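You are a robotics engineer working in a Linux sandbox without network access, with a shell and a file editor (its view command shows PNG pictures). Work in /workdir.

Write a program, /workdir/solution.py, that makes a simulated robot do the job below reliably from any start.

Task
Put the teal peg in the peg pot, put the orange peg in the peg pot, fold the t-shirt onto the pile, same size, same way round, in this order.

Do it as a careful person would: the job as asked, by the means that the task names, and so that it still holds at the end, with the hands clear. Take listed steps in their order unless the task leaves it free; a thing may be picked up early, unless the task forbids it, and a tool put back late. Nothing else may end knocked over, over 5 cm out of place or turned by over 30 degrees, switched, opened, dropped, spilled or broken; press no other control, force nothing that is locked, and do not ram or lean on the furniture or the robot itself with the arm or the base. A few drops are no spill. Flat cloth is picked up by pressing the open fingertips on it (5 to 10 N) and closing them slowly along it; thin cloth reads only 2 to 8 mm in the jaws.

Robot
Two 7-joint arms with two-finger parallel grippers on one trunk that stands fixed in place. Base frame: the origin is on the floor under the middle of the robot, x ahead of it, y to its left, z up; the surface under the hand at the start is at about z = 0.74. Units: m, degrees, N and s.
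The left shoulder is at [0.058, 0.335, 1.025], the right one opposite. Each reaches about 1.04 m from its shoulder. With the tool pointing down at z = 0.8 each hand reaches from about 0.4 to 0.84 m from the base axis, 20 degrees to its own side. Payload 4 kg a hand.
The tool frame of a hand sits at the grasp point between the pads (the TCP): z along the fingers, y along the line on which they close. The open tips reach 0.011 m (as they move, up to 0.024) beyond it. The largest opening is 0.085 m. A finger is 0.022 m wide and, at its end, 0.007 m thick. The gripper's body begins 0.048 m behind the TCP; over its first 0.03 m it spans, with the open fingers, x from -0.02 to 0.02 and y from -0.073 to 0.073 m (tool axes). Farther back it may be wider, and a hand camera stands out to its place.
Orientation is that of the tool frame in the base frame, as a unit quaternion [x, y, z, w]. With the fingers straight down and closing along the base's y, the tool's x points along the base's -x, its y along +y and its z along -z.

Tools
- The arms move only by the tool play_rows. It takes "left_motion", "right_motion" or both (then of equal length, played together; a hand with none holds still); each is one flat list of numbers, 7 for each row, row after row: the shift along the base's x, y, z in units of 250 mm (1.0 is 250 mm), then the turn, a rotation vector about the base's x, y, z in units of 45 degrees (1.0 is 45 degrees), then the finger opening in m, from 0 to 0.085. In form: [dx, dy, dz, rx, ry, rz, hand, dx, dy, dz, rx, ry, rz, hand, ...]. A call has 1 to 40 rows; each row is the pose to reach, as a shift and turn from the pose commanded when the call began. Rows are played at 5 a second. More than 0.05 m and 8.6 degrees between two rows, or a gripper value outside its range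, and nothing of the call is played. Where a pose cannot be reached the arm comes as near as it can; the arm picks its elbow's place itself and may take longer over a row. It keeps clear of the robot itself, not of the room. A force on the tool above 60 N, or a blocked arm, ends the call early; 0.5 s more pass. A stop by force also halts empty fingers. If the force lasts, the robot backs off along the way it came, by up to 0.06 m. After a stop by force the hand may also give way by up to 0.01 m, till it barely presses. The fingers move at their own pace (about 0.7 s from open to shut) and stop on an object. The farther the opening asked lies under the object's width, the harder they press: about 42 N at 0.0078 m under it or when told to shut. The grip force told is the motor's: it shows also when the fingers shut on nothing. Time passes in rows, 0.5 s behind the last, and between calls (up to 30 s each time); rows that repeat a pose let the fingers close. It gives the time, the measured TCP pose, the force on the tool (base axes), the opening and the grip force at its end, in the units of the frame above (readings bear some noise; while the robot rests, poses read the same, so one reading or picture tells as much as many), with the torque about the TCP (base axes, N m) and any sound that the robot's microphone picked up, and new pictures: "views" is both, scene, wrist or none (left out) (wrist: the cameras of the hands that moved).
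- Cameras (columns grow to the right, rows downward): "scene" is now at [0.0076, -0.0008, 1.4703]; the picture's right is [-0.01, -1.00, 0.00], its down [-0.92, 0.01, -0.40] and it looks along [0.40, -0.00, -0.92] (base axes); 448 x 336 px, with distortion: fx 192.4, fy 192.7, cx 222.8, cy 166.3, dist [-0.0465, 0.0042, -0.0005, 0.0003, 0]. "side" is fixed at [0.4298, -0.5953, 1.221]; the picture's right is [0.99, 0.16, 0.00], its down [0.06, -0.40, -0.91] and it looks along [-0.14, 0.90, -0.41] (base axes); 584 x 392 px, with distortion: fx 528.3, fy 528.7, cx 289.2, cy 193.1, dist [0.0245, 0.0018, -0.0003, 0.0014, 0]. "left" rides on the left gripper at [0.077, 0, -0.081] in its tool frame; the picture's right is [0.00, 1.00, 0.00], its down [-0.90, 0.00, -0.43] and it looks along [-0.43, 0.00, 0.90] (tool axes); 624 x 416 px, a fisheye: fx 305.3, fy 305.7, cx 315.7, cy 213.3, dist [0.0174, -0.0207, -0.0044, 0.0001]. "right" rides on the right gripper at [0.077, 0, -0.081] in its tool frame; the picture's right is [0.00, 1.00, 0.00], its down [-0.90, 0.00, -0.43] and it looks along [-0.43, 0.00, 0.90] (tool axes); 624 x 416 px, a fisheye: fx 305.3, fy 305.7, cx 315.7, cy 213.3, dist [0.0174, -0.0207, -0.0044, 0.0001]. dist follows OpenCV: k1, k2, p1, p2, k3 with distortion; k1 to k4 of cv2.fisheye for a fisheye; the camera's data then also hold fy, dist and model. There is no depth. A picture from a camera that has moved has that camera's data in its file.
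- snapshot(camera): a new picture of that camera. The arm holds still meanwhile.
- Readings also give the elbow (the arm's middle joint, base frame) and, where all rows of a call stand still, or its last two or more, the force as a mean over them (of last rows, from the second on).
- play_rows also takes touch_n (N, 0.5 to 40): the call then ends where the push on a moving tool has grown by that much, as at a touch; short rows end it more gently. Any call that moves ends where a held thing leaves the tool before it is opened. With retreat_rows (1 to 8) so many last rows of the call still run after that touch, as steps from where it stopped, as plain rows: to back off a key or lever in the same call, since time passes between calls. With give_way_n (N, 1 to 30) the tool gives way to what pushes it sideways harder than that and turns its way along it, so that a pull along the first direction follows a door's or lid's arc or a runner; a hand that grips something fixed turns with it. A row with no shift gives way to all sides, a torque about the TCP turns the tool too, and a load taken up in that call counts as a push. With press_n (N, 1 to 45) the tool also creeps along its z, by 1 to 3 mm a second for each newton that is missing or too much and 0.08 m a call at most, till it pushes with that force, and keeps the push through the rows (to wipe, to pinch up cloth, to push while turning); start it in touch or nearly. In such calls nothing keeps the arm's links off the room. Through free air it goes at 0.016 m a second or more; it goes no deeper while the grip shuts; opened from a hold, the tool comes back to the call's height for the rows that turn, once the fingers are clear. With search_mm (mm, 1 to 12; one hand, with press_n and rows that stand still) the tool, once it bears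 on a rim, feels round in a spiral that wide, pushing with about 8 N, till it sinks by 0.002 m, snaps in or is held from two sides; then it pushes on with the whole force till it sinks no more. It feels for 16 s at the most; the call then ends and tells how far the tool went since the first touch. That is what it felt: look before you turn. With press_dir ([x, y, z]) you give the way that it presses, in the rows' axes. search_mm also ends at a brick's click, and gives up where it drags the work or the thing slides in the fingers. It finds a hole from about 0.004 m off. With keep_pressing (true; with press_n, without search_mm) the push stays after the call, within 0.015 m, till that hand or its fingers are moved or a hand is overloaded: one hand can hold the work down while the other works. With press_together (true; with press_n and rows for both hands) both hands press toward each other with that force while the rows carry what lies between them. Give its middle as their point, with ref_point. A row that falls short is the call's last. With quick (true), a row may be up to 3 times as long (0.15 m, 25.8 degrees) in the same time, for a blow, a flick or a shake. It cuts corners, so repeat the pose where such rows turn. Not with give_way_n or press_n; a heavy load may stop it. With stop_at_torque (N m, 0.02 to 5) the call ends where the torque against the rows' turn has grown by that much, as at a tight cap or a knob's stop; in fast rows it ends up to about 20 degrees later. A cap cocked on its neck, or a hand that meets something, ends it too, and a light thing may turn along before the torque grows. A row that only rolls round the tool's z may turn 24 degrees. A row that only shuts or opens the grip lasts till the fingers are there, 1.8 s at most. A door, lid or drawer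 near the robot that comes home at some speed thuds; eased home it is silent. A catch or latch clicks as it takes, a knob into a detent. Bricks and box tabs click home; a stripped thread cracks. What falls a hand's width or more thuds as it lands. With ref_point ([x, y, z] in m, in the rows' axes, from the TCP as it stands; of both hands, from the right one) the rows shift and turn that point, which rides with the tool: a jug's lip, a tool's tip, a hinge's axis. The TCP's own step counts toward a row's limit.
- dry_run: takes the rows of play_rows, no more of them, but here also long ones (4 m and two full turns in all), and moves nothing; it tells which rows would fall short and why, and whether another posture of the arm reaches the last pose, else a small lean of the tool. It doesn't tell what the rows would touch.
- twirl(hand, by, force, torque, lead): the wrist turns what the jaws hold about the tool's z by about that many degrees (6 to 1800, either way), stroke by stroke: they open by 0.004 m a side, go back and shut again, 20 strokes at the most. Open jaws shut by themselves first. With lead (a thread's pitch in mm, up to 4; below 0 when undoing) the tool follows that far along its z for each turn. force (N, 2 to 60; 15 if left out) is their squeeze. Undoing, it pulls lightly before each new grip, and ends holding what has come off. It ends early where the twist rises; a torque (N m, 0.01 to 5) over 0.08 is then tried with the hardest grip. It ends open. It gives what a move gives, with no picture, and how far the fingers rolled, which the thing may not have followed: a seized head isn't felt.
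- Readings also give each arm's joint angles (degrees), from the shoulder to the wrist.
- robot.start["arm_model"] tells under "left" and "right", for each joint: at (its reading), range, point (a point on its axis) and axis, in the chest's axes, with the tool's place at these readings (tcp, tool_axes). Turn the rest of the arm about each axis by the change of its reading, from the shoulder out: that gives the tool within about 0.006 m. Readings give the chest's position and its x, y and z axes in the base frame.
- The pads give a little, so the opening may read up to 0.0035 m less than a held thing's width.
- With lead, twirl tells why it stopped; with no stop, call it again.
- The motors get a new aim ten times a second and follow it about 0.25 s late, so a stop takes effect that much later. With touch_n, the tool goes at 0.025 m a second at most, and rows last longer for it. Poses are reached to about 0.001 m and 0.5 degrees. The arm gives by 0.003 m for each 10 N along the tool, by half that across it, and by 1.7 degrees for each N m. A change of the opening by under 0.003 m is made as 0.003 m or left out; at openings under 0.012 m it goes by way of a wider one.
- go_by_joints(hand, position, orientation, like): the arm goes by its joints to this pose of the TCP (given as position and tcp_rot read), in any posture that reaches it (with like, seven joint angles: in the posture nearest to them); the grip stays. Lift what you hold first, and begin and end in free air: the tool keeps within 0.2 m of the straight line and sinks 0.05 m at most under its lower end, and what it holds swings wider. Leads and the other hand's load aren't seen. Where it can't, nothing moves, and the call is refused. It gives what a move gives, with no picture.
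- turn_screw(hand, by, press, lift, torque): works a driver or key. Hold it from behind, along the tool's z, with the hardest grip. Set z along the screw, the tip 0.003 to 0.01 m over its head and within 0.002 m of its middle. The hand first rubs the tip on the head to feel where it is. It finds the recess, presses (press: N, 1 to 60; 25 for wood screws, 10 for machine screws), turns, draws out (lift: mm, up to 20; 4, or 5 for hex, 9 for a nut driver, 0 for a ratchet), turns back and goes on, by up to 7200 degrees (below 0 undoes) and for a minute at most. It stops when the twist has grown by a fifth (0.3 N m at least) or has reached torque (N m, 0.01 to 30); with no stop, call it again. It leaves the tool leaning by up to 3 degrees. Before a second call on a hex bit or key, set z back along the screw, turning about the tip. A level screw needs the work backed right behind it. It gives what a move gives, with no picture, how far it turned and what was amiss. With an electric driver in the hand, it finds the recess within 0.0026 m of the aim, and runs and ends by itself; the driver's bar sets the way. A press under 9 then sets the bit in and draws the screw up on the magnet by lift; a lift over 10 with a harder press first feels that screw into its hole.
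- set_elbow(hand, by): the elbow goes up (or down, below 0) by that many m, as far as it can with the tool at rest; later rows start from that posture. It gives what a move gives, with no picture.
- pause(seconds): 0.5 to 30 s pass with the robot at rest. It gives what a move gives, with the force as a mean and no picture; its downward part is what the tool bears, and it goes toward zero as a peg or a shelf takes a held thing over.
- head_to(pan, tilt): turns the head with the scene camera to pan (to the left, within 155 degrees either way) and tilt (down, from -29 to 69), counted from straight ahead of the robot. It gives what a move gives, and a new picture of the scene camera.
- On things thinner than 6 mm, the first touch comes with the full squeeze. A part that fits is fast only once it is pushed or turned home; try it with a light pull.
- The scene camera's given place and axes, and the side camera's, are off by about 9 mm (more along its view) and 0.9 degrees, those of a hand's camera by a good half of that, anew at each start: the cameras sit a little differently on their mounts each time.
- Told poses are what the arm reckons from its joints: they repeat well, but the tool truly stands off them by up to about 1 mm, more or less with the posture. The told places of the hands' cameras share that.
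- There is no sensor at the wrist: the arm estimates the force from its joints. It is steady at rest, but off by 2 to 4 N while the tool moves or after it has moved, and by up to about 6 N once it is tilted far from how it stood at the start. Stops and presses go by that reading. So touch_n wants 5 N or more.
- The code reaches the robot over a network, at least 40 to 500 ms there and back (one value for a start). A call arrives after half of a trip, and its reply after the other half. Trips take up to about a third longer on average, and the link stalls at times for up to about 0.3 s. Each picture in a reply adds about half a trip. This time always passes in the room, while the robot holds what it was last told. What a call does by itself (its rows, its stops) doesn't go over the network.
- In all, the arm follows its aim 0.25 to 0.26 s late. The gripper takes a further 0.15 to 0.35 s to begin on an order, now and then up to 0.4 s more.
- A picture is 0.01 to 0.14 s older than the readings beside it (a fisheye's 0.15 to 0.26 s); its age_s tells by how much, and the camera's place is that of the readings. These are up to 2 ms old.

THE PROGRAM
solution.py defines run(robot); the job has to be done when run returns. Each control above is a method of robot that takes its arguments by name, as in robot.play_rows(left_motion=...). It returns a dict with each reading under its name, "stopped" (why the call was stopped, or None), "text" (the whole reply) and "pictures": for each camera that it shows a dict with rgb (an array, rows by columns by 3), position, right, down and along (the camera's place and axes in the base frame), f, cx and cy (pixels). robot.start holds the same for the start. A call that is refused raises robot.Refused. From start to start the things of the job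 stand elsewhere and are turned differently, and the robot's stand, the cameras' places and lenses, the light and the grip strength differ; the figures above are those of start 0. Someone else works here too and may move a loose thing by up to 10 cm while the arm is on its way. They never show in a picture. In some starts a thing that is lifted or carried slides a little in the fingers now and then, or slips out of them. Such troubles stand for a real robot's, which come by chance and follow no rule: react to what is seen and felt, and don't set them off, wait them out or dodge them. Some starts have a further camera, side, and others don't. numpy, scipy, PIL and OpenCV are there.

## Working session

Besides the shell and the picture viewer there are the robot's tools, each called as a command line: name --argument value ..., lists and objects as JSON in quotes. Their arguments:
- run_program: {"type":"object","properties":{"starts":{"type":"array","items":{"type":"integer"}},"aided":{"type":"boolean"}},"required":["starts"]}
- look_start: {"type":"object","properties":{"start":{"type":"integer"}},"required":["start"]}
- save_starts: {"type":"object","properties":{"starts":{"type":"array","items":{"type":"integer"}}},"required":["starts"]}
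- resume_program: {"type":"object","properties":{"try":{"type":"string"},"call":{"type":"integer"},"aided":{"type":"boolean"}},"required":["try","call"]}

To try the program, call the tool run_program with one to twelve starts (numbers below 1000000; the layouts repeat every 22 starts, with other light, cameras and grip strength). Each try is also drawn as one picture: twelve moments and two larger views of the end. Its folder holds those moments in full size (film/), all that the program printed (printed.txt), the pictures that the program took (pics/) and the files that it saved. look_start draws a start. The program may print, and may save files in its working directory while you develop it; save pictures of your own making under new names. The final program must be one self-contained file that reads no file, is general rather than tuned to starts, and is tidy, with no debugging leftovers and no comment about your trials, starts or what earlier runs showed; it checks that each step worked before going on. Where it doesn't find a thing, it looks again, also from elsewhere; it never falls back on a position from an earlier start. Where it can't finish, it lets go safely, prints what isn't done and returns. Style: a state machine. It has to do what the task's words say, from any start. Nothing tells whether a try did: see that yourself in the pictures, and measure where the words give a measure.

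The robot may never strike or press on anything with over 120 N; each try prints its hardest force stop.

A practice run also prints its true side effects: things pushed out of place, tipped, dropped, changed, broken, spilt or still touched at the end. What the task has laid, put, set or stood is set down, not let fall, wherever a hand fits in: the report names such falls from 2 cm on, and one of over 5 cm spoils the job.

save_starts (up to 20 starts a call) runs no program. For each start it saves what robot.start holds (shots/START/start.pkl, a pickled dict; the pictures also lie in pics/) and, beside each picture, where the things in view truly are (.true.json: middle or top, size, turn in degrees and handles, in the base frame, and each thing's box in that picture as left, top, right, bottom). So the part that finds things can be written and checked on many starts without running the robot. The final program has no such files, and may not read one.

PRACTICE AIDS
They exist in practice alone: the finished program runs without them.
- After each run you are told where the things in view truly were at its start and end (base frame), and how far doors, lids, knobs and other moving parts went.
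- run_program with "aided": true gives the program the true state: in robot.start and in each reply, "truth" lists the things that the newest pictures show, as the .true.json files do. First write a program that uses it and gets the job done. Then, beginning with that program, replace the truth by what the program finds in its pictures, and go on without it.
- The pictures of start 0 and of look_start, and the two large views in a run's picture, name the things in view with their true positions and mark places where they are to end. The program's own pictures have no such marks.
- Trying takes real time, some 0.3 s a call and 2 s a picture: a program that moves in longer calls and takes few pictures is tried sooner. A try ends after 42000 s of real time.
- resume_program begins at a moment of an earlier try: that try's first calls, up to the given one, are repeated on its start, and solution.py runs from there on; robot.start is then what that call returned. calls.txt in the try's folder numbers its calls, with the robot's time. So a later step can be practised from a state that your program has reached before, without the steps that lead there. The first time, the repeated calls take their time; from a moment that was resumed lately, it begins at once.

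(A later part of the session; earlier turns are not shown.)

View /workdir/tmp/b.png

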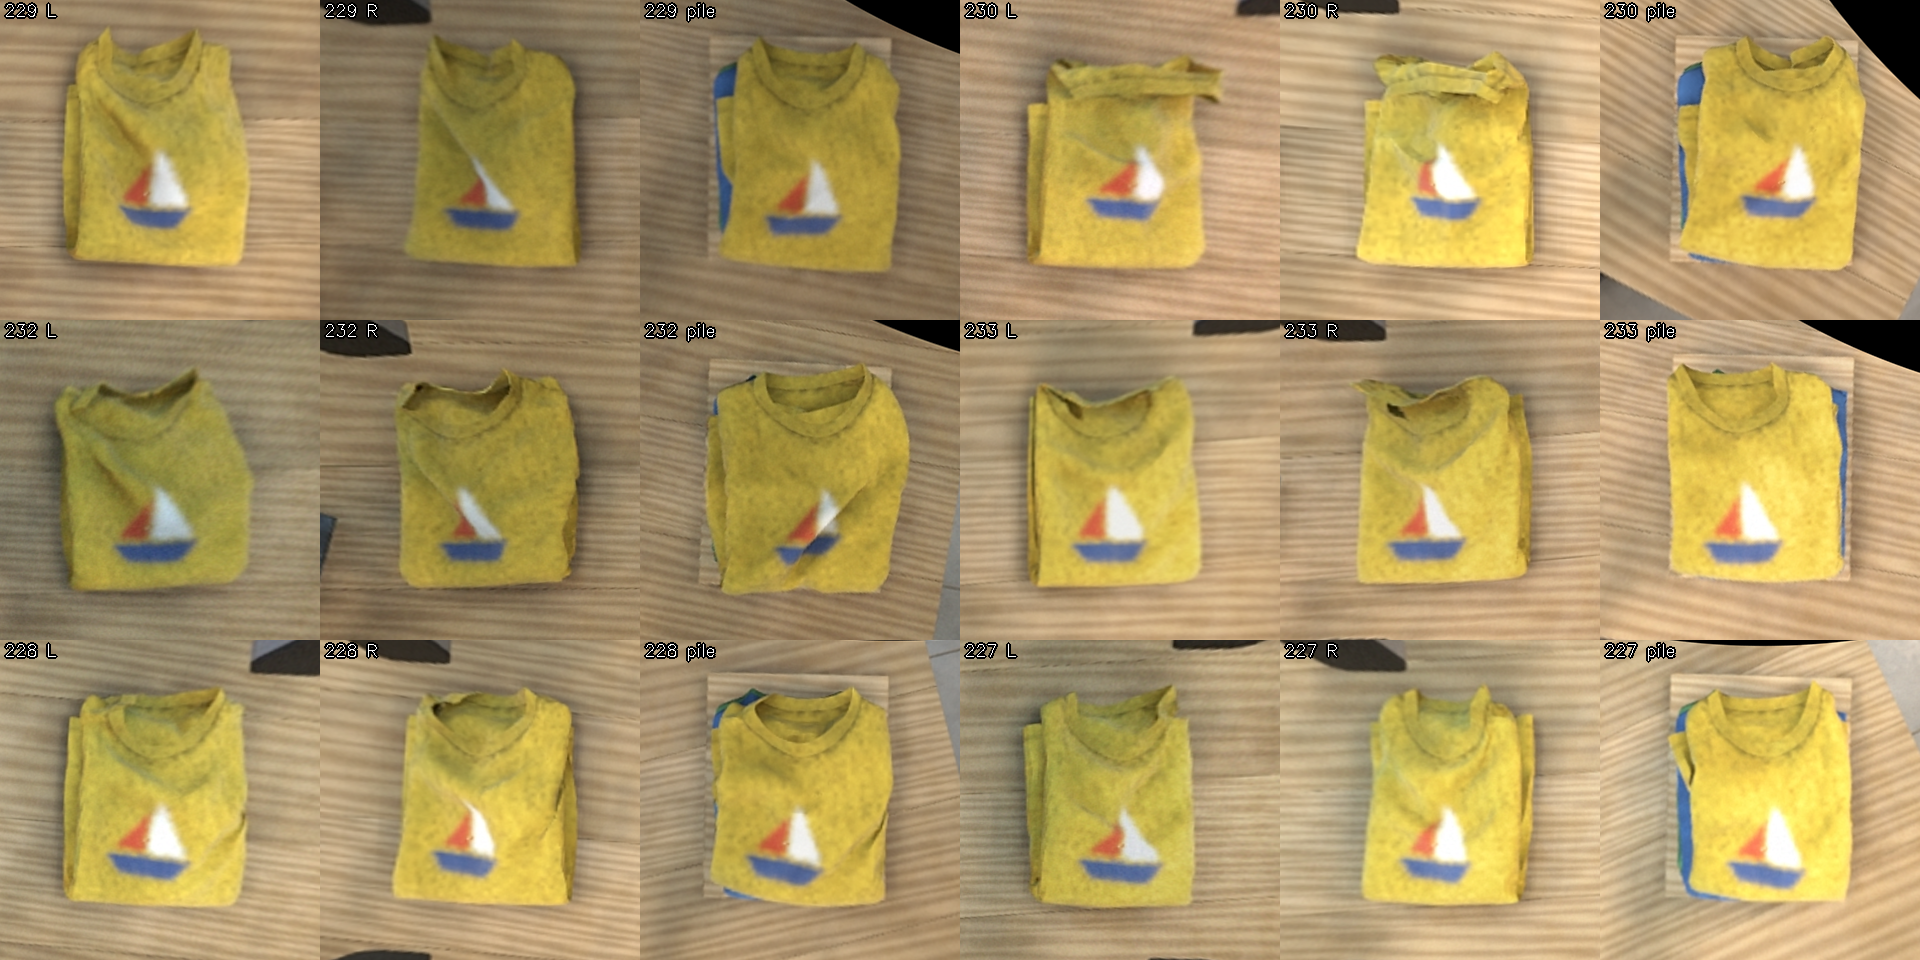

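View /workdir/tmp/a.png

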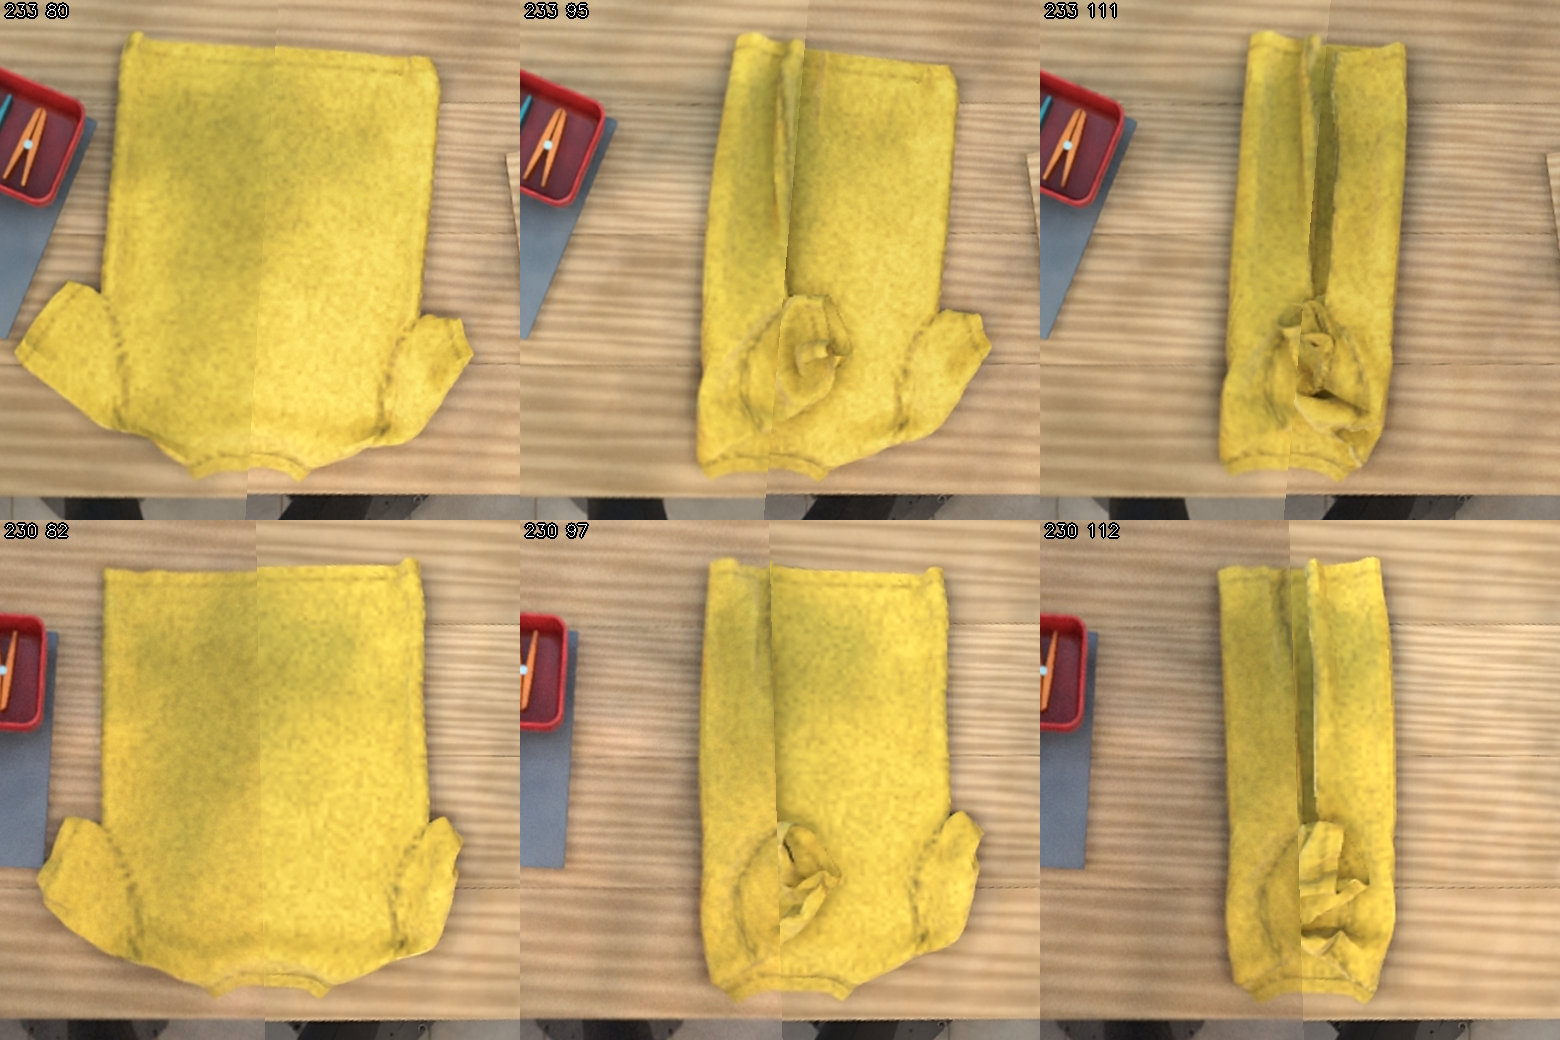

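```bash
cd /workdir; wc -l src/*.py; cat src/55_folding.py
```

```text
   24 src/00_head.py
  260 src/10_motion.py
  225 src/20_vision.py
  189 src/30_things.py
  179 src/40_scene.py
  187 src/50_handling.py
  148 src/55_folding.py
  121 src/57_stacking.py
  191 src/60_job.py
 1524 total


# ---------------------------------------------------------------- folding

SHIRT_LENGTH, CUFF_SPAN, COLLAR_HEIGHT = 0.435, 0.445, 0.014
# How much cloth the round edge of a fold takes up.
SIDE_ROUNDING, END_ROUNDING = 0.003, 0.015
# How far the sides of the folded shirt fan out once it is folded across.
FANNING = 0.005
# Jaws that read less than THIN hold only the very edge, and have that much farther to go.
THIN, THIN_ALLOWANCE = 0.0026, 0.008
# The room that the cloth and the hands need about a lane, as discs (ahead, to either side, radius).
ROOM_FACE_UP = [(0.03, 0.15, 0.05), (0.1, 0.16, 0.0), (0.17, 0.21, 0.03), (0.23, 0.21, 0.01), (0.28, 0.2, 0.0)]
ROOM_FACE_DOWN = [(0.0, 0.07, 0.0), (0.05, 0.15, 0.0), (0.12, 0.21, 0.04), (0.2, 0.17, 0.0), (0.27, 0.16, 0.0),
                  (0.34, 0.16, 0.0), (0.42, 0.16, 0.04)]


class Folding:
    """The two-handed moves that make a heap into a folded t-shirt.

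    A lane is a frame on the table that looks away from the robot; the shirt is laid along it.
    """

    def __init__(self, handling):
        self.handling, self.arms, self.scene = handling, handling.arms, handling.scene

    def along(self, lane, grips, *way, turn=0):
        """Stations over a lane, at points (ahead, to either side, height); the jaws close at `turn` to it."""
        def pose(hand, ahead, aside, height):
            yaw = grips[hand].pose.yaw
            point = at(lane.point(ahead, SIDE[hand] * aside), TABLE + height)
            return self.arms.reaching(hand, point, yaw + wrap(lane.angle + turn + 90 - yaw, 180), 0.0)

        return [{hand: pose(hand, *point) for hand in HANDS} for point in way]

    def lay_by_cuffs(self, heap, lane):
        """Lifts the heap by the cuffs, which stick out of it, and lays it with its hem toward the robot."""
        arms, handling, table = self.arms, self.handling, self.scene.table.frame
        cuffs = farthest_corners(heap, table.left)

        def grip(hand, twist):
            point = cuffs[hand].point(0.012, 0)
            yaw = arms.yaw_closing(hand, point, cuffs[hand].angle + 90 + twist, table.angle + 200 + 90 * SIDE[hand])
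            return Grip(arms.standing(hand, at(point, self.scene.level(point) + 0.0005), yaw, 0.04), cuffs[hand].ahead)

        for twists in sorted(product(range(-60, 61, 20), repeat=2), key=np.linalg.norm):
            grips = {hand: grip(hand, twist) for hand, twist in zip(HANDS, twists)}
            if handling.has_room(grips):
                break
        half = CUFF_SPAN / 2 - 0.011
        hanging = self.along(lane, grips, (0.05, 0.17, 0.336), (-0.02, half, 0.346))
        laying = self.along(lane, grips, (0.27, half, 0.11), (0.26, half - 0.02, 0.012))
        handling.pinch(grips, approach=0.2)
        handling.carry(*hanging)
        handling.carry(*laying, step=0.04)
        handling.let_go(both(lambda hand: PINCH_OPENING))

    def near_corners(self, shirt):
        """The grips on the corners of a hem that lies toward the robot; the jaws close across the hem."""
        left, right = (shirt.frame.point(*shirt.extreme([-1.5, SIDE[hand]], ahead=(0, 0.08))) for hand in HANDS)
        shirt = Spread(shirt.outline, Frame((left + right) / 2, heading(left - right) - 90))

        def grip(hand):
            side = SIDE[hand]
            end = shirt.end(-1, side * (np.linalg.norm(left - right) / 2 - 0.015))
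            edge = Frame(shirt.frame.point(end, side * (shirt.side(side, end + 0.025) - 0.009)), shirt.frame.angle)
            return self.handling.at_edge(hand, edge, 0.034, shirt.frame.angle + 90)

        return both(grip)

    def far_corner(self, shirt, hand):
        """The grip on that hand's corner of a hem that lies away from the robot; the jaws close across the side."""
        edge = shirt.flank(SIDE[hand], shirt.extreme([1, SIDE[hand]])[0] - 0.025, 90)
        return self.handling.at_edge(hand, edge, 0.026, lean=20 * shirt.frame.ahead)

    def lay_by_hem(self, shirt, lane, hem_is_near):
        """Hangs the shirt from the corners of its hem and draws it out, face down and collar toward the robot."""
        arms, handling = self.arms, self.handling
        grips = handling.pinch(self.near_corners(shirt) if hem_is_near else both(partial(self.far_corner, shirt)))
        half = np.linalg.norm(grips["left"].taken - grips["right"].taken) / 2 + 0.004
        end, turn = SHIRT_LENGTH - 0.022, 0 if hem_is_near else 90
        lift = at(shirt.frame.ahead * (0.04 if hem_is_near else -0.1), 0.2)
        lifted = {hand: arms.reaching(hand, pose.tips + lift, pose.yaw, 0.0) for hand, pose in arms.pose.items()}
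        handling.carry(lifted, *self.along(lane, grips, (0.04, half, 0.42), (-0.03, half, end + 0.025), turn=turn))
        handling.carry(*self.along(lane, grips, (end - 0.22, half, 0.23), (end - 0.03, half, 0.03),
                                   (end, half, 0.008), turn=turn))
        handling.release(both(lambda hand: at(lane.ahead * 0.03, 0)))

    def lay_by_shoulders(self, shirt, lane):
        """Hangs the shirt from its shoulders and draws it out once more, still face down."""
        handling, half, bite = self.handling, 0.13, 0.024
        grips = handling.pinch(both(lambda hand: handling.at_edge(
            hand, shirt.shoulder(SIDE[hand], half + 0.004), bite, shirt.frame.angle + 90)))
        end = 0.035 + bite
        hang = SHIRT_LENGTH - end + 0.025
        handling.carry(*self.along(lane, grips, (0.15, half, 0.22), (0.36, half, hang), (0.5, half, hang + 0.01)))
        handling.carry(*self.along(lane, grips, (end + 0.215, half, 0.22), (end + 0.025, half, 0.03),
                                   (end, half, 0.008)))
        handling.release(both(lambda hand: at(lane.ahead * -0.02, 0.008)))

    def fold_side(self, shirt, own, line, cuff_height):
        """Folds the side of the hand `own` in, about a line that far from the middle.

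        That hand takes the hem's corner, and the other one reaches across for the cuff.
        """
        arms, handling, frame = self.arms, self.handling, shirt.frame
        side, across = SIDE[own], OTHER[own]

        def mirrored(hand, grip, stretch):
            ahead, left = frame.local(grip.taken)
            out = min(2 * (line + SIDE_ROUNDING) - side * left, side * left)
            return frame.point(ahead + stretch, side * (out - THIN_ALLOWANCE * (arms.width(hand) < THIN)))

        sleeve = shirt.extreme([-0.2, side], ahead=(0.08, 0.14))[0] - 0.015
        cuff_edge = shirt.flank(side, sleeve, 50)
        along_arm = unit(arms.bearing(across, cuff_edge.origin))
        leaning = handling.at_edge(across, cuff_edge, 0.027, lean=36 * along_arm).pose
        arms.make_way_for(across)
        cuff = handling.pinch({across: handling.at_edge(across, cuff_edge, 0.028, leaning.yaw)})[across]
        arms.move({across: arms.reaching(across, arms.pose[across].tips + UP * 0.012, leaning.yaw, 0.0, leaning.lean)})
        hem = handling.pinch({own: self.far_corner(shirt, own)}, approach=0.2)[own]
        hem_end = at(mirrored(own, hem, 0.005), TABLE + 0.01)
        cuff_end = at(mirrored(across, cuff, -0.005), TABLE + cuff_height)
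        handling.swing({own: arms.reaching(own, hem_end, hem.pose.yaw, 0.0, hem.pose.lean),
                        across: arms.reaching(across, cuff_end, leaning.yaw - side * 60, 0.0, leaning.lean * 0.3)}, 0.6)
        handling.release({own: at(-side * frame.left * 0.04, 0), across: at(-side * frame.left * 0.03, 0)})
        home = at(frame.point(sleeve, -side * 0.1), TABLE + 0.1)
        arms.move({across: arms.reaching(across, home, leaning.yaw, PINCH_OPENING, leaning.lean / 2),
                   **arms.rising([own], 0.92)})

    def fold_across(self, shirt, length):
        """Folds the collar's half over the hem's half, to that length."""
        handling, frame = self.handling, shirt.frame
        yaw = frame.angle + (270 if frame.origin @ frame.left > 0 else 90)

        def grip(hand):
            left = SIDE[hand] * 0.069
            edge = Frame(frame.point(max(shirt.end(-1, left), COLLAR_HEIGHT), left), frame.angle)
            return handling.at_edge(hand, edge, 0.036, yaw, -SIDE[hand] * 12 * frame.left, opening=0.04)

        def folded(hand, grip):
            ahead, left = frame.local(grip.taken)
            point = at(frame.point(2 * (length + END_ROUNDING) - ahead, left), TABLE + 0.022)
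            return self.arms.reaching(hand, point, grip.pose.yaw, 0.0, grip.pose.lean)

        grips = handling.pinch(both(grip), wanted=FOUR_LAYERS)
        handling.swing({hand: folded(hand, grip) for hand, grip in grips.items()}, 0.55)
        handling.release(both(lambda hand: at(frame.ahead * 0.05, 0)))
```

```bash
cd /workdir; cat src/57_stacking.py
```

```text
# ---------------------------------------------------------------- stacking

CARRY_HEIGHT, LANDING_HEIGHTS = 0.12, (0.066, 0.03, 0.01)
CARRY_LEAN, MOST_LEAN = 35, 72
# Held on a slanting line, the shirt's ends droop less and land flatter.
BEST_SKEW, MOST_SKEW = 20, 30
# The share of the skew by which the shirt turns in the hands.
SKEW_TURN = 0.125
EDGE_SWEEP, LONGEST_PULL = 0.06, 0.13
# How far an edge that has just been gripped stretches before the shirt follows it.
GIVE = 0.008


class Transfer:
    """A way to carry the folded shirt onto the pile between both hands.

    The hands hold it on a line through its middle, which is turned from straight across
    by `skew` degrees. Where the hand `behind` can't reach far enough, the shirt is set down
    short by `shortfall` along that line, and the other hand pulls it the rest of the way.
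    """

    def __init__(self, handling, shirt, skew):
        self.arms, self.shirt, self.skew = handling.arms, shirt, skew
        pile = handling.scene.pile.frame
        angle = pile.angle - SKEW_TURN * skew
        self.goal = Frame(pile.origin - shirt.length / 2 * unit(angle), angle)
        self.behind = OTHER[self.arms.nearest(pile.origin)]
        self.grips = self.held = None
        self.shortfall = math.inf
        with suppress(Stuck):
            middle = shirt.frame.point(handling.scene.pile.length / 2, 0)
            self.grips = both(lambda hand: handling.around_edge(hand, shirt.edge(SIDE[hand], middle, skew), TABLE))
            self.plan({hand: grip.shut(grip.pose) for hand, grip in self.grips.items()})

    def plan(self, held):
        """Finds the least shortfall for hands that hold the shirt at these poses."""
        self.held = held
        self.shortfall = next(filter(self.within_reach, np.arange(0, LONGEST_PULL + 0.03, 0.004)), self.shortfall)

    def within_reach(self, shortfall):
        with suppress(Stuck):
            leans = [np.linalg.norm(pose.lean) for station in self.landing(shortfall) for pose in station.values()]
            return max(leans) < MOST_LEAN
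        return False

    def outward(self, hand, place=None):
        """The way from the shirt's middle to a hand."""
        return SIDE[hand] * unit((place or self.goal).angle + 90 + self.skew)

    def short_of_goal(self, shortfall):
        return Frame(self.goal.origin + shortfall * self.outward(self.behind), self.goal.angle)

    def rest_of_way(self):
        """The pull that makes up for the shortfall; lengthwise it is kept short, as it draws that end out."""
        ahead, left = self.goal.local(self.short_of_goal(self.shortfall).origin)
        return self.goal.origin - self.goal.point(0.7 * ahead, left)

    def holding(self, place, height):
        """The poses that have the shirt in that frame, so high over the pile's top."""
        def pose(hand):
            frame, held = self.shirt.frame, self.held[hand]
            point = at(place.point(*frame.local(held.tips[:2])), PILE_TOP + height)
            lean = -self.outward(hand, place) * CARRY_LEAN
            return self.arms.reaching(hand, point, held.yaw + place.angle - frame.angle, 0.0, lean)

        return both(pose)

    def flight(self):
        start, end = self.shirt.frame, self.short_of_goal(self.shortfall)
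        places = map(Frame, np.linspace(start.origin, end.origin, 5), np.linspace(start.angle, end.angle, 5))
        return [self.holding(place, CARRY_HEIGHT) for place in places]

    def landing(self, shortfall):
        return [self.holding(self.short_of_goal(shortfall), height) for height in LANDING_HEIGHTS]


class Stacking:
    """The moves that bring the folded shirt onto the pile."""

    def __init__(self, handling):
        self.handling, self.arms = handling, handling.arms

    def carry_over(self, shirt, most_skew):
        """Takes the shirt by both its sides and carries it, level, onto the pile."""
        handling = self.handling
        transfers = [Transfer(handling, shirt, skew) for skew in range(most_skew, -most_skew - 1, -10)]
        transfer = min(transfers, key=lambda way: way.shortfall + 0.0005 * abs(abs(way.skew) - BEST_SKEW))
        if transfer.shortfall > LONGEST_PULL:
            raise Stuck("the hands can't both reach the pile")
        handling.pinch(transfer.grips, wanted=ALL_LAYERS)
        transfer.plan(dict(self.arms.pose))
        handling.carry(*transfer.flight(), step=0.035)
        handling.carry(*transfer.landing(transfer.shortfall), step=0.02)
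        sweeps = both(lambda hand: at(transfer.outward(hand) * EDGE_SWEEP, 0))
        if transfer.shortfall > 0.006:
            handling.release({transfer.behind: sweeps[transfer.behind]})
            self.pull(OTHER[transfer.behind], transfer.rest_of_way())
        else:
            handling.release(sweeps)

    def shift(self, outline, shift):
        """Moves the shirt that lies on the pile, by the edge that looks the way it has to go."""
        edge = Spread(outline, Frame(outline.centre, heading(shift) - 90)).edge(1, outline.centre)
        hand = self.arms.nearest(edge.origin)
        self.arms.make_way_for(hand)
        self.handling.pinch({hand: self.handling.around_edge(hand, edge, PILE_TOP + 0.003)}, wanted=ALL_LAYERS)
        self.pull(hand, shift + GIVE * unit(heading(shift)))

    def pull(self, hand, shift):
        """Draws the shirt over the pile by the held edge, which is lifted to make up for the cloth's give."""
        held, way = self.arms.pose[hand], unit(heading(shift))
        lift = 0.025 + 0.5 * min(np.linalg.norm(shift), 0.05)

        def station(share, height):
            point = at(held.tips[:2] + shift * share, PILE_TOP + height)
            return {hand: self.arms.reaching(hand, point, held.yaw, 0.0, -way * CARRY_LEAN)}

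        self.handling.carry(station(0.2, lift), station(0.8, lift), station(1.0, 0.01), step=0.02)
        self.handling.release({hand: at(way * EDGE_SWEEP, 0)})
```

```bash
cd /workdir; cat src/60_job.py; cat src/50_handling.py
```

```text
# ---------------------------------------------------------------- the job

TOLERANCE, MOST_OVERHANG = 0.025, 0.015


class Job:
    """The state machine. Each state returns the next one, and the last returns None."""

    ATTEMPTS = 6

    def __init__(self, robot):
        self.arms = Arms(robot)
        self.scene = Scene(robot, self.arms)
        self.handling = Handling(self.arms, self.scene)
        self.folding, self.stacking = Folding(self.handling), Stacking(self.handling)
        self.visits = Counter()
        self.potted = {}
        self.shirt = None
        self.stacked = False

    def run(self):
        state = self.survey
        while state:
            self.visits[state] += 1
            if self.visits[state] > self.ATTEMPTS:
                raise Stuck(f"the step {state.__name__} keeps failing")
            try:
                state = state()
            except Slipped:
                state = self.recover(state)

    def recover(self, state):
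        """Lets go after a miss or a slip, and sees whether that step can be done again."""
        self.handling.put_down()
        if state in (self.spread_by_cuffs, self.straighten):
            return state
        self.shirt = self.scene.spread(self.shirt.frame, self.shirt.length)
        return self.first_ready(state)

    def first_ready(self, *states):
        """The first of these states for which the shirt lies as it must; failing all, it is hung up anew."""
        shirt = self.shirt
        face_down = shirt.length > 0.33 and not self.scene.print_shows(shirt.outline)
        drawn_out = face_down and shirt.length > 0.39
        ready = {
            self.turn_over: shirt.length > 0.22 and shirt.span > 0.35 and 0.24 < shirt.width(0.15, 0.4) < 0.35,
            self.free_shoulders: face_down and shirt.width(0.7, 0.92) > 0.26,
            self.smooth_out: face_down and shirt.width(0.52, 0.92) > 0.2 and shirt.centred(0.52, 0.92).shoulders_out(),
            self.fold_left_side: drawn_out and shirt.span > 0.26,
            self.fold_right_side: drawn_out and shirt.local[:, 1].max() < 0.125,
            self.fold_across: drawn_out and shirt.span < 0.22,
            self.stack: shirt.length < 0.3 and shirt.span < 0.25,
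        }
        return next((state for state in (*states, self.free_shoulders) if ready[state]), self.spread_by_cuffs)

    def not_done(self):
        pegs = [f"the {colour} peg isn't in the pot" for colour in PEGS if colour not in self.potted]
        return pegs if self.stacked else pegs + ["the t-shirt isn't folded neatly on the pile"]

    def survey(self):
        self.scene.overview()
        self.scene.look_at_pile()
        self.scene.look_at_pot()
        return self.put_teal_peg

    def put_teal_peg(self):
        return self.put_orange_peg if self.put_peg("teal") else self.put_teal_peg

    def put_orange_peg(self):
        if not self.put_peg("orange"):
            return self.put_orange_peg
        self.scene.look_at_mat()
        return self.spread_by_cuffs

    def put_peg(self, colour):
        """Tries to put a peg into the pot, and tells whether it lies there now.

        A peg that meets the rim may have slid lengthwise in the fingers; it is tried farther either way.
        """
        scene, handling = self.scene, self.handling
        hand = self.arms.nearest(scene.pot.centre)
        middle = handling.take_peg(hand, scene.peg(colour, hand))
        if middle is None:
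            return False
        for slid in (0, 0.007, -0.007, 0.014, -0.014, 0):
            if not handling.holds_peg(hand) or handling.set_peg(hand, middle + [slid, 0, 0], self.potted.values()):
                break
            scene.look_at_pot(hand, grip=0.0)
        else:
            raise Stuck(f"the {colour} peg doesn't go into the pot")
        self.potted = scene.pegs_in_pot()
        return colour in self.potted

    def spread_by_cuffs(self):
        lane = self.scene.lane(ROOM_FACE_UP)
        self.folding.lay_by_cuffs(self.scene.heap(), lane)
        self.shirt = self.scene.spread(lane, 0.27)
        return self.first_ready(self.turn_over)

    def turn_over(self):
        return self.hang_by_hem(hem_is_near=True)

    def free_shoulders(self):
        """Hung up by the hem once more, a shoulder or the collar that lies tucked under falls free."""
        return self.hang_by_hem(hem_is_near=False)

    def hang_by_hem(self, hem_is_near):
        lane = self.scene.lane(ROOM_FACE_DOWN)
        self.folding.lay_by_hem(self.shirt, lane, hem_is_near)
        self.shirt = self.scene.spread(lane, SHIRT_LENGTH)
        return self.first_ready(self.smooth_out)

    def smooth_out(self):
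        lane = self.scene.lane(ROOM_FACE_DOWN)
        self.folding.lay_by_shoulders(self.shirt.centred(0.52, 0.92), lane)
        shirt = self.scene.spread(lane, SHIRT_LENGTH).centred(0.52, 0.92)
        self.shirt = shirt.through_neck()
        if shirt.collar is None and self.visits[self.free_shoulders] < 3:
            return self.first_ready(self.free_shoulders)
        smooth = shirt.length > 0.425 and shirt.width(0.52, 0.92) > 0.3 and abs(shirt.neck) < 0.025
        if smooth or self.visits[self.smooth_out] > 3:
            return self.first_ready(self.fold_left_side, self.smooth_out)
        return self.first_ready(self.smooth_out)

    def fold_left_side(self):
        self.folding.fold_side(self.shirt, "left", self.scene.pile.width / 2 - FANNING, 0.01)
        self.shirt = self.scene.spread(self.shirt.frame, self.shirt.length)
        return self.first_ready(self.fold_right_side, self.fold_left_side)

    def fold_right_side(self):
        """Makes up for half of what the left fold came out too wide or too narrow."""
        line = self.scene.pile.width / 2 - FANNING
        surplus = np.median([self.shirt.side(1, ahead) for ahead in np.linspace(0.06, 0.4, 9)]) - line
        self.folding.fold_side(self.shirt, "right", line - np.clip(surplus / 2, -0.005, 0.012), 0.022)
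        self.shirt = self.scene.spread(self.shirt.frame, self.shirt.length)
        return self.first_ready(self.fold_across, self.fold_right_side)

    def fold_across(self):
        strip, length = self.shirt.centred(0.15, 0.9), self.scene.pile.length
        self.folding.fold_across(strip, length)
        self.shirt = self.scene.spread(Frame(strip.frame.point(length, 0), strip.frame.angle), length)
        return self.first_ready(self.stack, self.fold_across)

    def stack(self):
        self.scene.look_at_pile()
        self.stacking.carry_over(self.shirt.centred(0.15, 0.8), MOST_SKEW if self.visits[self.stack] == 1 else 10)
        return self.straighten

    def straighten(self):
        """Compares the shirt with the pile, and pulls it into place if it lies off."""
        pile, outline = self.scene.pile, self.scene.on_pile()
        if outline is None or pile.distance(outline.centre) > 0:
            return self.recover(self.stack)
        box = outline.box(pile.frame.angle)
        offset = pile.frame.local(box.centre)
        surplus = np.array([box.length - pile.length, box.width - pile.width])
        overhang, misfit = abs(offset) + surplus / 2, abs(offset) + abs(surplus) / 2
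        self.stacked = max(*misfit, *abs(surplus)) <= TOLERANCE
        astray = (overhang > MOST_OVERHANG) | (misfit > 0.75 * TOLERANCE)
        # The open end, at the collar, gives no hold: the shirt can be pulled only back or to a side.
        astray &= [offset[0] > GIVE, abs(offset[1]) > GIVE]
        if not astray.any() or self.visits[self.straighten] > 3:
            return self.finish
        axis = (misfit * astray).argmax()
        self.stacking.shift(outline, -offset[axis] * unit(pile.frame.angle + 90 * axis))
        return self.straighten

    def finish(self):
        """Makes sure that both pegs are still in the pot, and draws the hands back."""
        self.potted = self.scene.pegs_in_pot()
        for colour in PEGS:
            if colour not in self.potted:
                self.put_peg(colour)
                return self.finish
        self.arms.rest(*HANDS)
        return None


def run(robot):
    job = Job(robot)
    try:
        job.run()
    except (Stuck, robot.Refused) as reason:
        print("Giving up:", reason)
        with suppress(Stuck, robot.Refused):
            job.handling.put_down()
            job.arms.rest(*HANDS)
    for missing in job.not_done():
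        print("Not done:", missing)


# ---------------------------------------------------------------- handling

PEG_OPENING, PEG_TIPS = 0.036, TABLE + 0.008
PINCH_OPENING, PINCH_FORCE = 0.03, 8.0
SCOOP_OPENING, SCOOP_BITE, SCOOP_LEAN = 0.05, 0.04, 10
ANY_CLOTH, TWO_LAYERS, FOUR_LAYERS, ALL_LAYERS = 0.0003, 0.0012, 0.0028, 0.005
HANDS_APART = 0.13


@dataclass(frozen=True, eq=False)
class Grip:
    """An open pose on cloth, and the way from there into the cloth.

    A scooping hand goes that way while it shuts, so that its inner finger stays in place.
    """
    pose: Pose
    inward: np.ndarray
    scoops: bool = False

    @property
    def taken(self):
        """The point of the cloth that will hang from the shut jaws."""
        return self.pose.tips[:2] + self.inward * self.pose.grip / 2

    def shut(self, pose):
        """Where the hand ends that begins to shut at this pose."""
        if not self.scoops:
            return pose.but(grip=0.0)
        sink = abs(pose.rot.apply([0, pose.grip / 2, 0])[2]) - 0.001
        point = pose.tips + at(self.inward * pose.grip / 2, -sink)
        return Pose.bringing(TIPS, point, pose.yaw, pose.lean + self.inward * 12, 0.0)

    def deeper(self):
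        return replace(self, pose=self.pose.but(grip=self.pose.grip + 0.005).moved(at(self.inward * 0.005, 0)))


class Handling:
    """What the hands do to pegs and cloth."""

    def __init__(self, arms, scene):
        self.arms, self.scene = arms, scene

    def holds_peg(self, hand):
        return self.arms.is_shut(hand) and 0.008 < self.arms.width(hand) < 0.028

    def take_peg(self, hand, peg):
        """Grips a peg across, where the fingers have most room beside the pot, and lifts it.

        Gives the peg's middle in the tool frame, or None if the hand is empty.
        """
        arms = self.arms
        finger = PEG_OPENING / 2 + 2 * FINGER_THICKNESS
        ahead, left = np.meshgrid([-FINGER_WIDTH / 2, 0, FINGER_WIDTH / 2], [-finger, finger])

        def merit(shift):
            return min(self.scene.pot.distance(peg.frame.point(ahead + shift, left)).min(), 0.008) - 0.1 * abs(shift)

        point = at(peg.frame.point(max(np.linspace(-0.02, 0.02, 21), key=merit), 0), PEG_TIPS)
        outward = arms.easy_yaw(hand, point) + 25 * SIDE[hand]
        grip = arms.standing(hand, point, arms.yaw_closing(hand, point, peg.frame.angle + 90, outward), PEG_OPENING)
        if arms.move(arms.raised(0.1, {hand: grip}), arms.raised(0.03, {hand: grip})):
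            if arms.move({hand: grip}, step=0.01, touch_n=12) or arms.pose[hand].pos[2] < grip.pos[2] + 0.003:
                arms.move({hand: grip.but(grip=0.0)})
        if not self.holds_peg(hand):
            self.let_go({hand: PEG_OPENING})
            return None
        middle = grip.rot.inv().apply(at(peg.centre, PEG_MIDDLE) - grip.pos)
        arms.move(arms.raised(0.1, {hand: arms.pose[hand]}))
        return middle if self.holds_peg(hand) else None

    def set_peg(self, hand, middle, taken):
        """Sets the held peg, whose middle is given in the tool frame, down in the freer half of the pot."""
        arms, pot = self.arms, self.scene.pot
        place = max((pot.frame.point(ahead, 0) for ahead in (0.02, -0.02)),
                    key=lambda place: min([np.linalg.norm(place - other) for other in taken], default=0))
        yaw = arms.yaw_closing(hand, place, pot.frame.angle, arms.easy_yaw(hand, place))
        floor = arms.reaching(hand, at(place, POT_FLOOR + 0.008), yaw, 0.0, arms.pose[hand].lean, middle)
        if not (arms.move(arms.raised(0.09, {hand: floor}), arms.raised(0.05, {hand: floor})) and self.holds_peg(hand)):
            return False
        arms.move({hand: floor.moved(UP * -0.008)}, step=0.01, touch_n=8)
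        if arms.pose[hand].pos[2] > floor.pos[2] + 0.016:
            arms.move(arms.raised(0.09, {hand: floor}))
            return False
        self.let_go({hand: arms.width(hand) + 0.009})
        return True

    def let_go(self, openings):
        opened = {hand: self.arms.pose[hand].but(grip=opening) for hand, opening in openings.items()}
        self.arms.move(opened)
        self.arms.move(self.arms.raised(0.1, opened))

    def put_down(self):
        """Lowers whatever the hands still hold till it lies, and lets go of it."""
        arms = self.arms
        shut = {hand: pose for hand, pose in arms.pose.items() if arms.is_shut(hand)}
        if shut:
            arms.move({hand: pose.moved(UP * min(self.scene.level(pose.tips[:2]) + 0.01 - pose.tips[2], 0))
                       for hand, pose in shut.items()}, touch_n=10)
            self.let_go({hand: PEG_OPENING for hand in shut})

    def holds_cloth(self, hand, least=ANY_CLOTH):
        return self.arms.is_shut(hand) and self.arms.width(hand) > least

    def at_edge(self, hand, edge, bite, like=None, lean=UPRIGHT, opening=PINCH_OPENING):
        """The grip that closes across an edge; `edge` is a frame on it that looks into the cloth."""
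        point = edge.point(bite - opening / 2, 0)
        yaw = self.arms.yaw_closing(hand, point, edge.angle, like)
        pose = self.arms.standing(hand, at(point, self.scene.level(edge.origin) - 0.001), yaw, opening, lean)
        return Grip(pose, edge.ahead)

    def around_edge(self, hand, edge, level):
        """The grip that takes all layers of a thick edge; it leans so that its outer finger is the lower."""
        point = edge.point(SCOOP_BITE - SCOOP_OPENING / 2, 0)
        yaw = self.arms.yaw_closing(hand, point, edge.angle)
        corners = [[x * FINGER_WIDTH / 2, y * (SCOOP_OPENING / 2 + FINGER_THICKNESS), tip_reach(SCOOP_OPENING)]
                   for x in (-1, 1) for y in (-1, 1)]
        for sideways in sorted(range(-50, 51, 2), key=abs):
            pose = Pose(at(point, level), yaw, edge.ahead * SCOOP_LEAN + edge.left * sideways, SCOOP_OPENING)
            tips = pose.rot.apply(corners)
            grip = Grip(pose.moved(at(-tips.mean(axis=0), -tips[:, 2].min() - 0.001)), edge.ahead, scoops=True)
            if self.arms.reaches(hand, grip.pose) and self.arms.reaches(hand, grip.shut(grip.pose)):
                return grip
        raise Stuck(f"the {hand} hand can't reach {np.round(point, 2)}")

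    def has_room(self, grips):
        """Whether the hands stay clear of each other, and their fingers of the pot."""
        poses = [grip.pose for grip in grips.values()]
        bodies = [pose.tips - np.outer([0.08, 0.2, 0.33], pose.fingers) for pose in poses]
        if len(bodies) > 1 and np.linalg.norm(bodies[0][:, None] - bodies[1], axis=-1).min() < HANDS_APART:
            return False
        fingers = [pose.tips + pose.rot.apply([x * FINGER_WIDTH / 2, y * (pose.grip / 2 + 0.02), -z * 0.045])
                   for pose in poses for x in (-1, 1) for y in (-1, 0, 1) for z in (0, 1)]
        return self.scene.pot.distance(np.array(fingers)[:, :2]).min() > 0.002

    def pinch(self, grips, approach=0.11, wanted=TWO_LAYERS):
        """Presses the open fingertips on the cloth and shuts them, and gives the grips as they were made.

        A hand that gets too little tries farther in, and is then content with less.
        """
        arms, grips = self.arms, dict(grips)
        poses = {hand: grip.pose for hand, grip in grips.items()}
        if not (self.has_room(grips) and arms.move(arms.raised(approach, poses), arms.raised(0.03, poses))):
            raise Slipped
        idle = {hand: arms.push(hand) for hand in poses}
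        for least in (wanted, 0.8 * wanted, 0.6 * wanted):
            arms.move(arms.raised(0.006, poses), poses)
            pressing = {hand: pose.moved(UP * 0.0003 * max(arms.push(hand) - idle[hand] - PINCH_FORCE, -6))
                        for hand, pose in poses.items()}
            shut = {hand: grips[hand].shut(pose) for hand, pose in pressing.items()}
            settling = [shut, shut] if any(grip.scoops for grip in grips.values()) else []
            arms.move(pressing, shut, *settling, step=0.005)
            empty = [hand for hand in poses if not self.holds_cloth(hand, least)]
            if not empty:
                return grips
            grips.update({hand: grips[hand].deeper() for hand in empty})
            poses = {hand: grips[hand].pose for hand in empty}
            arms.move({hand: arms.pose[hand].moved(UP * 0.008) for hand in empty}, arms.raised(0.015, poses))
        self.let_go({hand: PINCH_OPENING for hand in grips})
        raise Slipped

    def carry(self, *stations, step=0.045):
        """Takes pinched cloth through stations, and checks that it is still held at the last."""
        if not (self.arms.move(*stations, step=step) and all(self.holds_cloth(hand) for hand in stations[-1])):
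            raise Slipped

    def swing(self, ends, height):
        """Folds: takes pinched edges over in flat arcs, which leave the cloth slack, to these poses."""
        def on_arc(hand, phase):
            start, end = self.arms.pose[hand], ends[hand]
            pose = start.toward(end, (1 - math.cos(phase)) / 2)
            rise = height * np.linalg.norm(end.tips - start.tips) / 2 * math.sin(phase)
            return self.arms.reaching(hand, pose.tips + UP * rise, pose.yaw, 0.0, pose.lean)

        phases = np.linspace(0, math.pi, 7)[1:-1]
        self.carry(*[{hand: on_arc(hand, phase) for hand in ends} for phase in phases], ends, step=0.04)

    def release(self, sweeps):
        """Opens, and sweeps the edges that stood up in the jaws flat by these level shifts."""
        lifted, opened, swept = {}, {}, {}
        for hand, sweep in sweeps.items():
            pose = self.arms.pose[hand]
            lifted[hand] = pose = pose.moved(UP * abs(pose.rot.apply([0, PINCH_OPENING / 2, 0])[2]))
            opened[hand] = pose.but(grip=PINCH_OPENING)
            swept[hand] = self.arms.reaching(hand, pose.tips + sweep, pose.yaw, PINCH_OPENING, pose.lean)
        self.arms.move(lifted, opened, swept, self.arms.raised(0.05, swept))
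```

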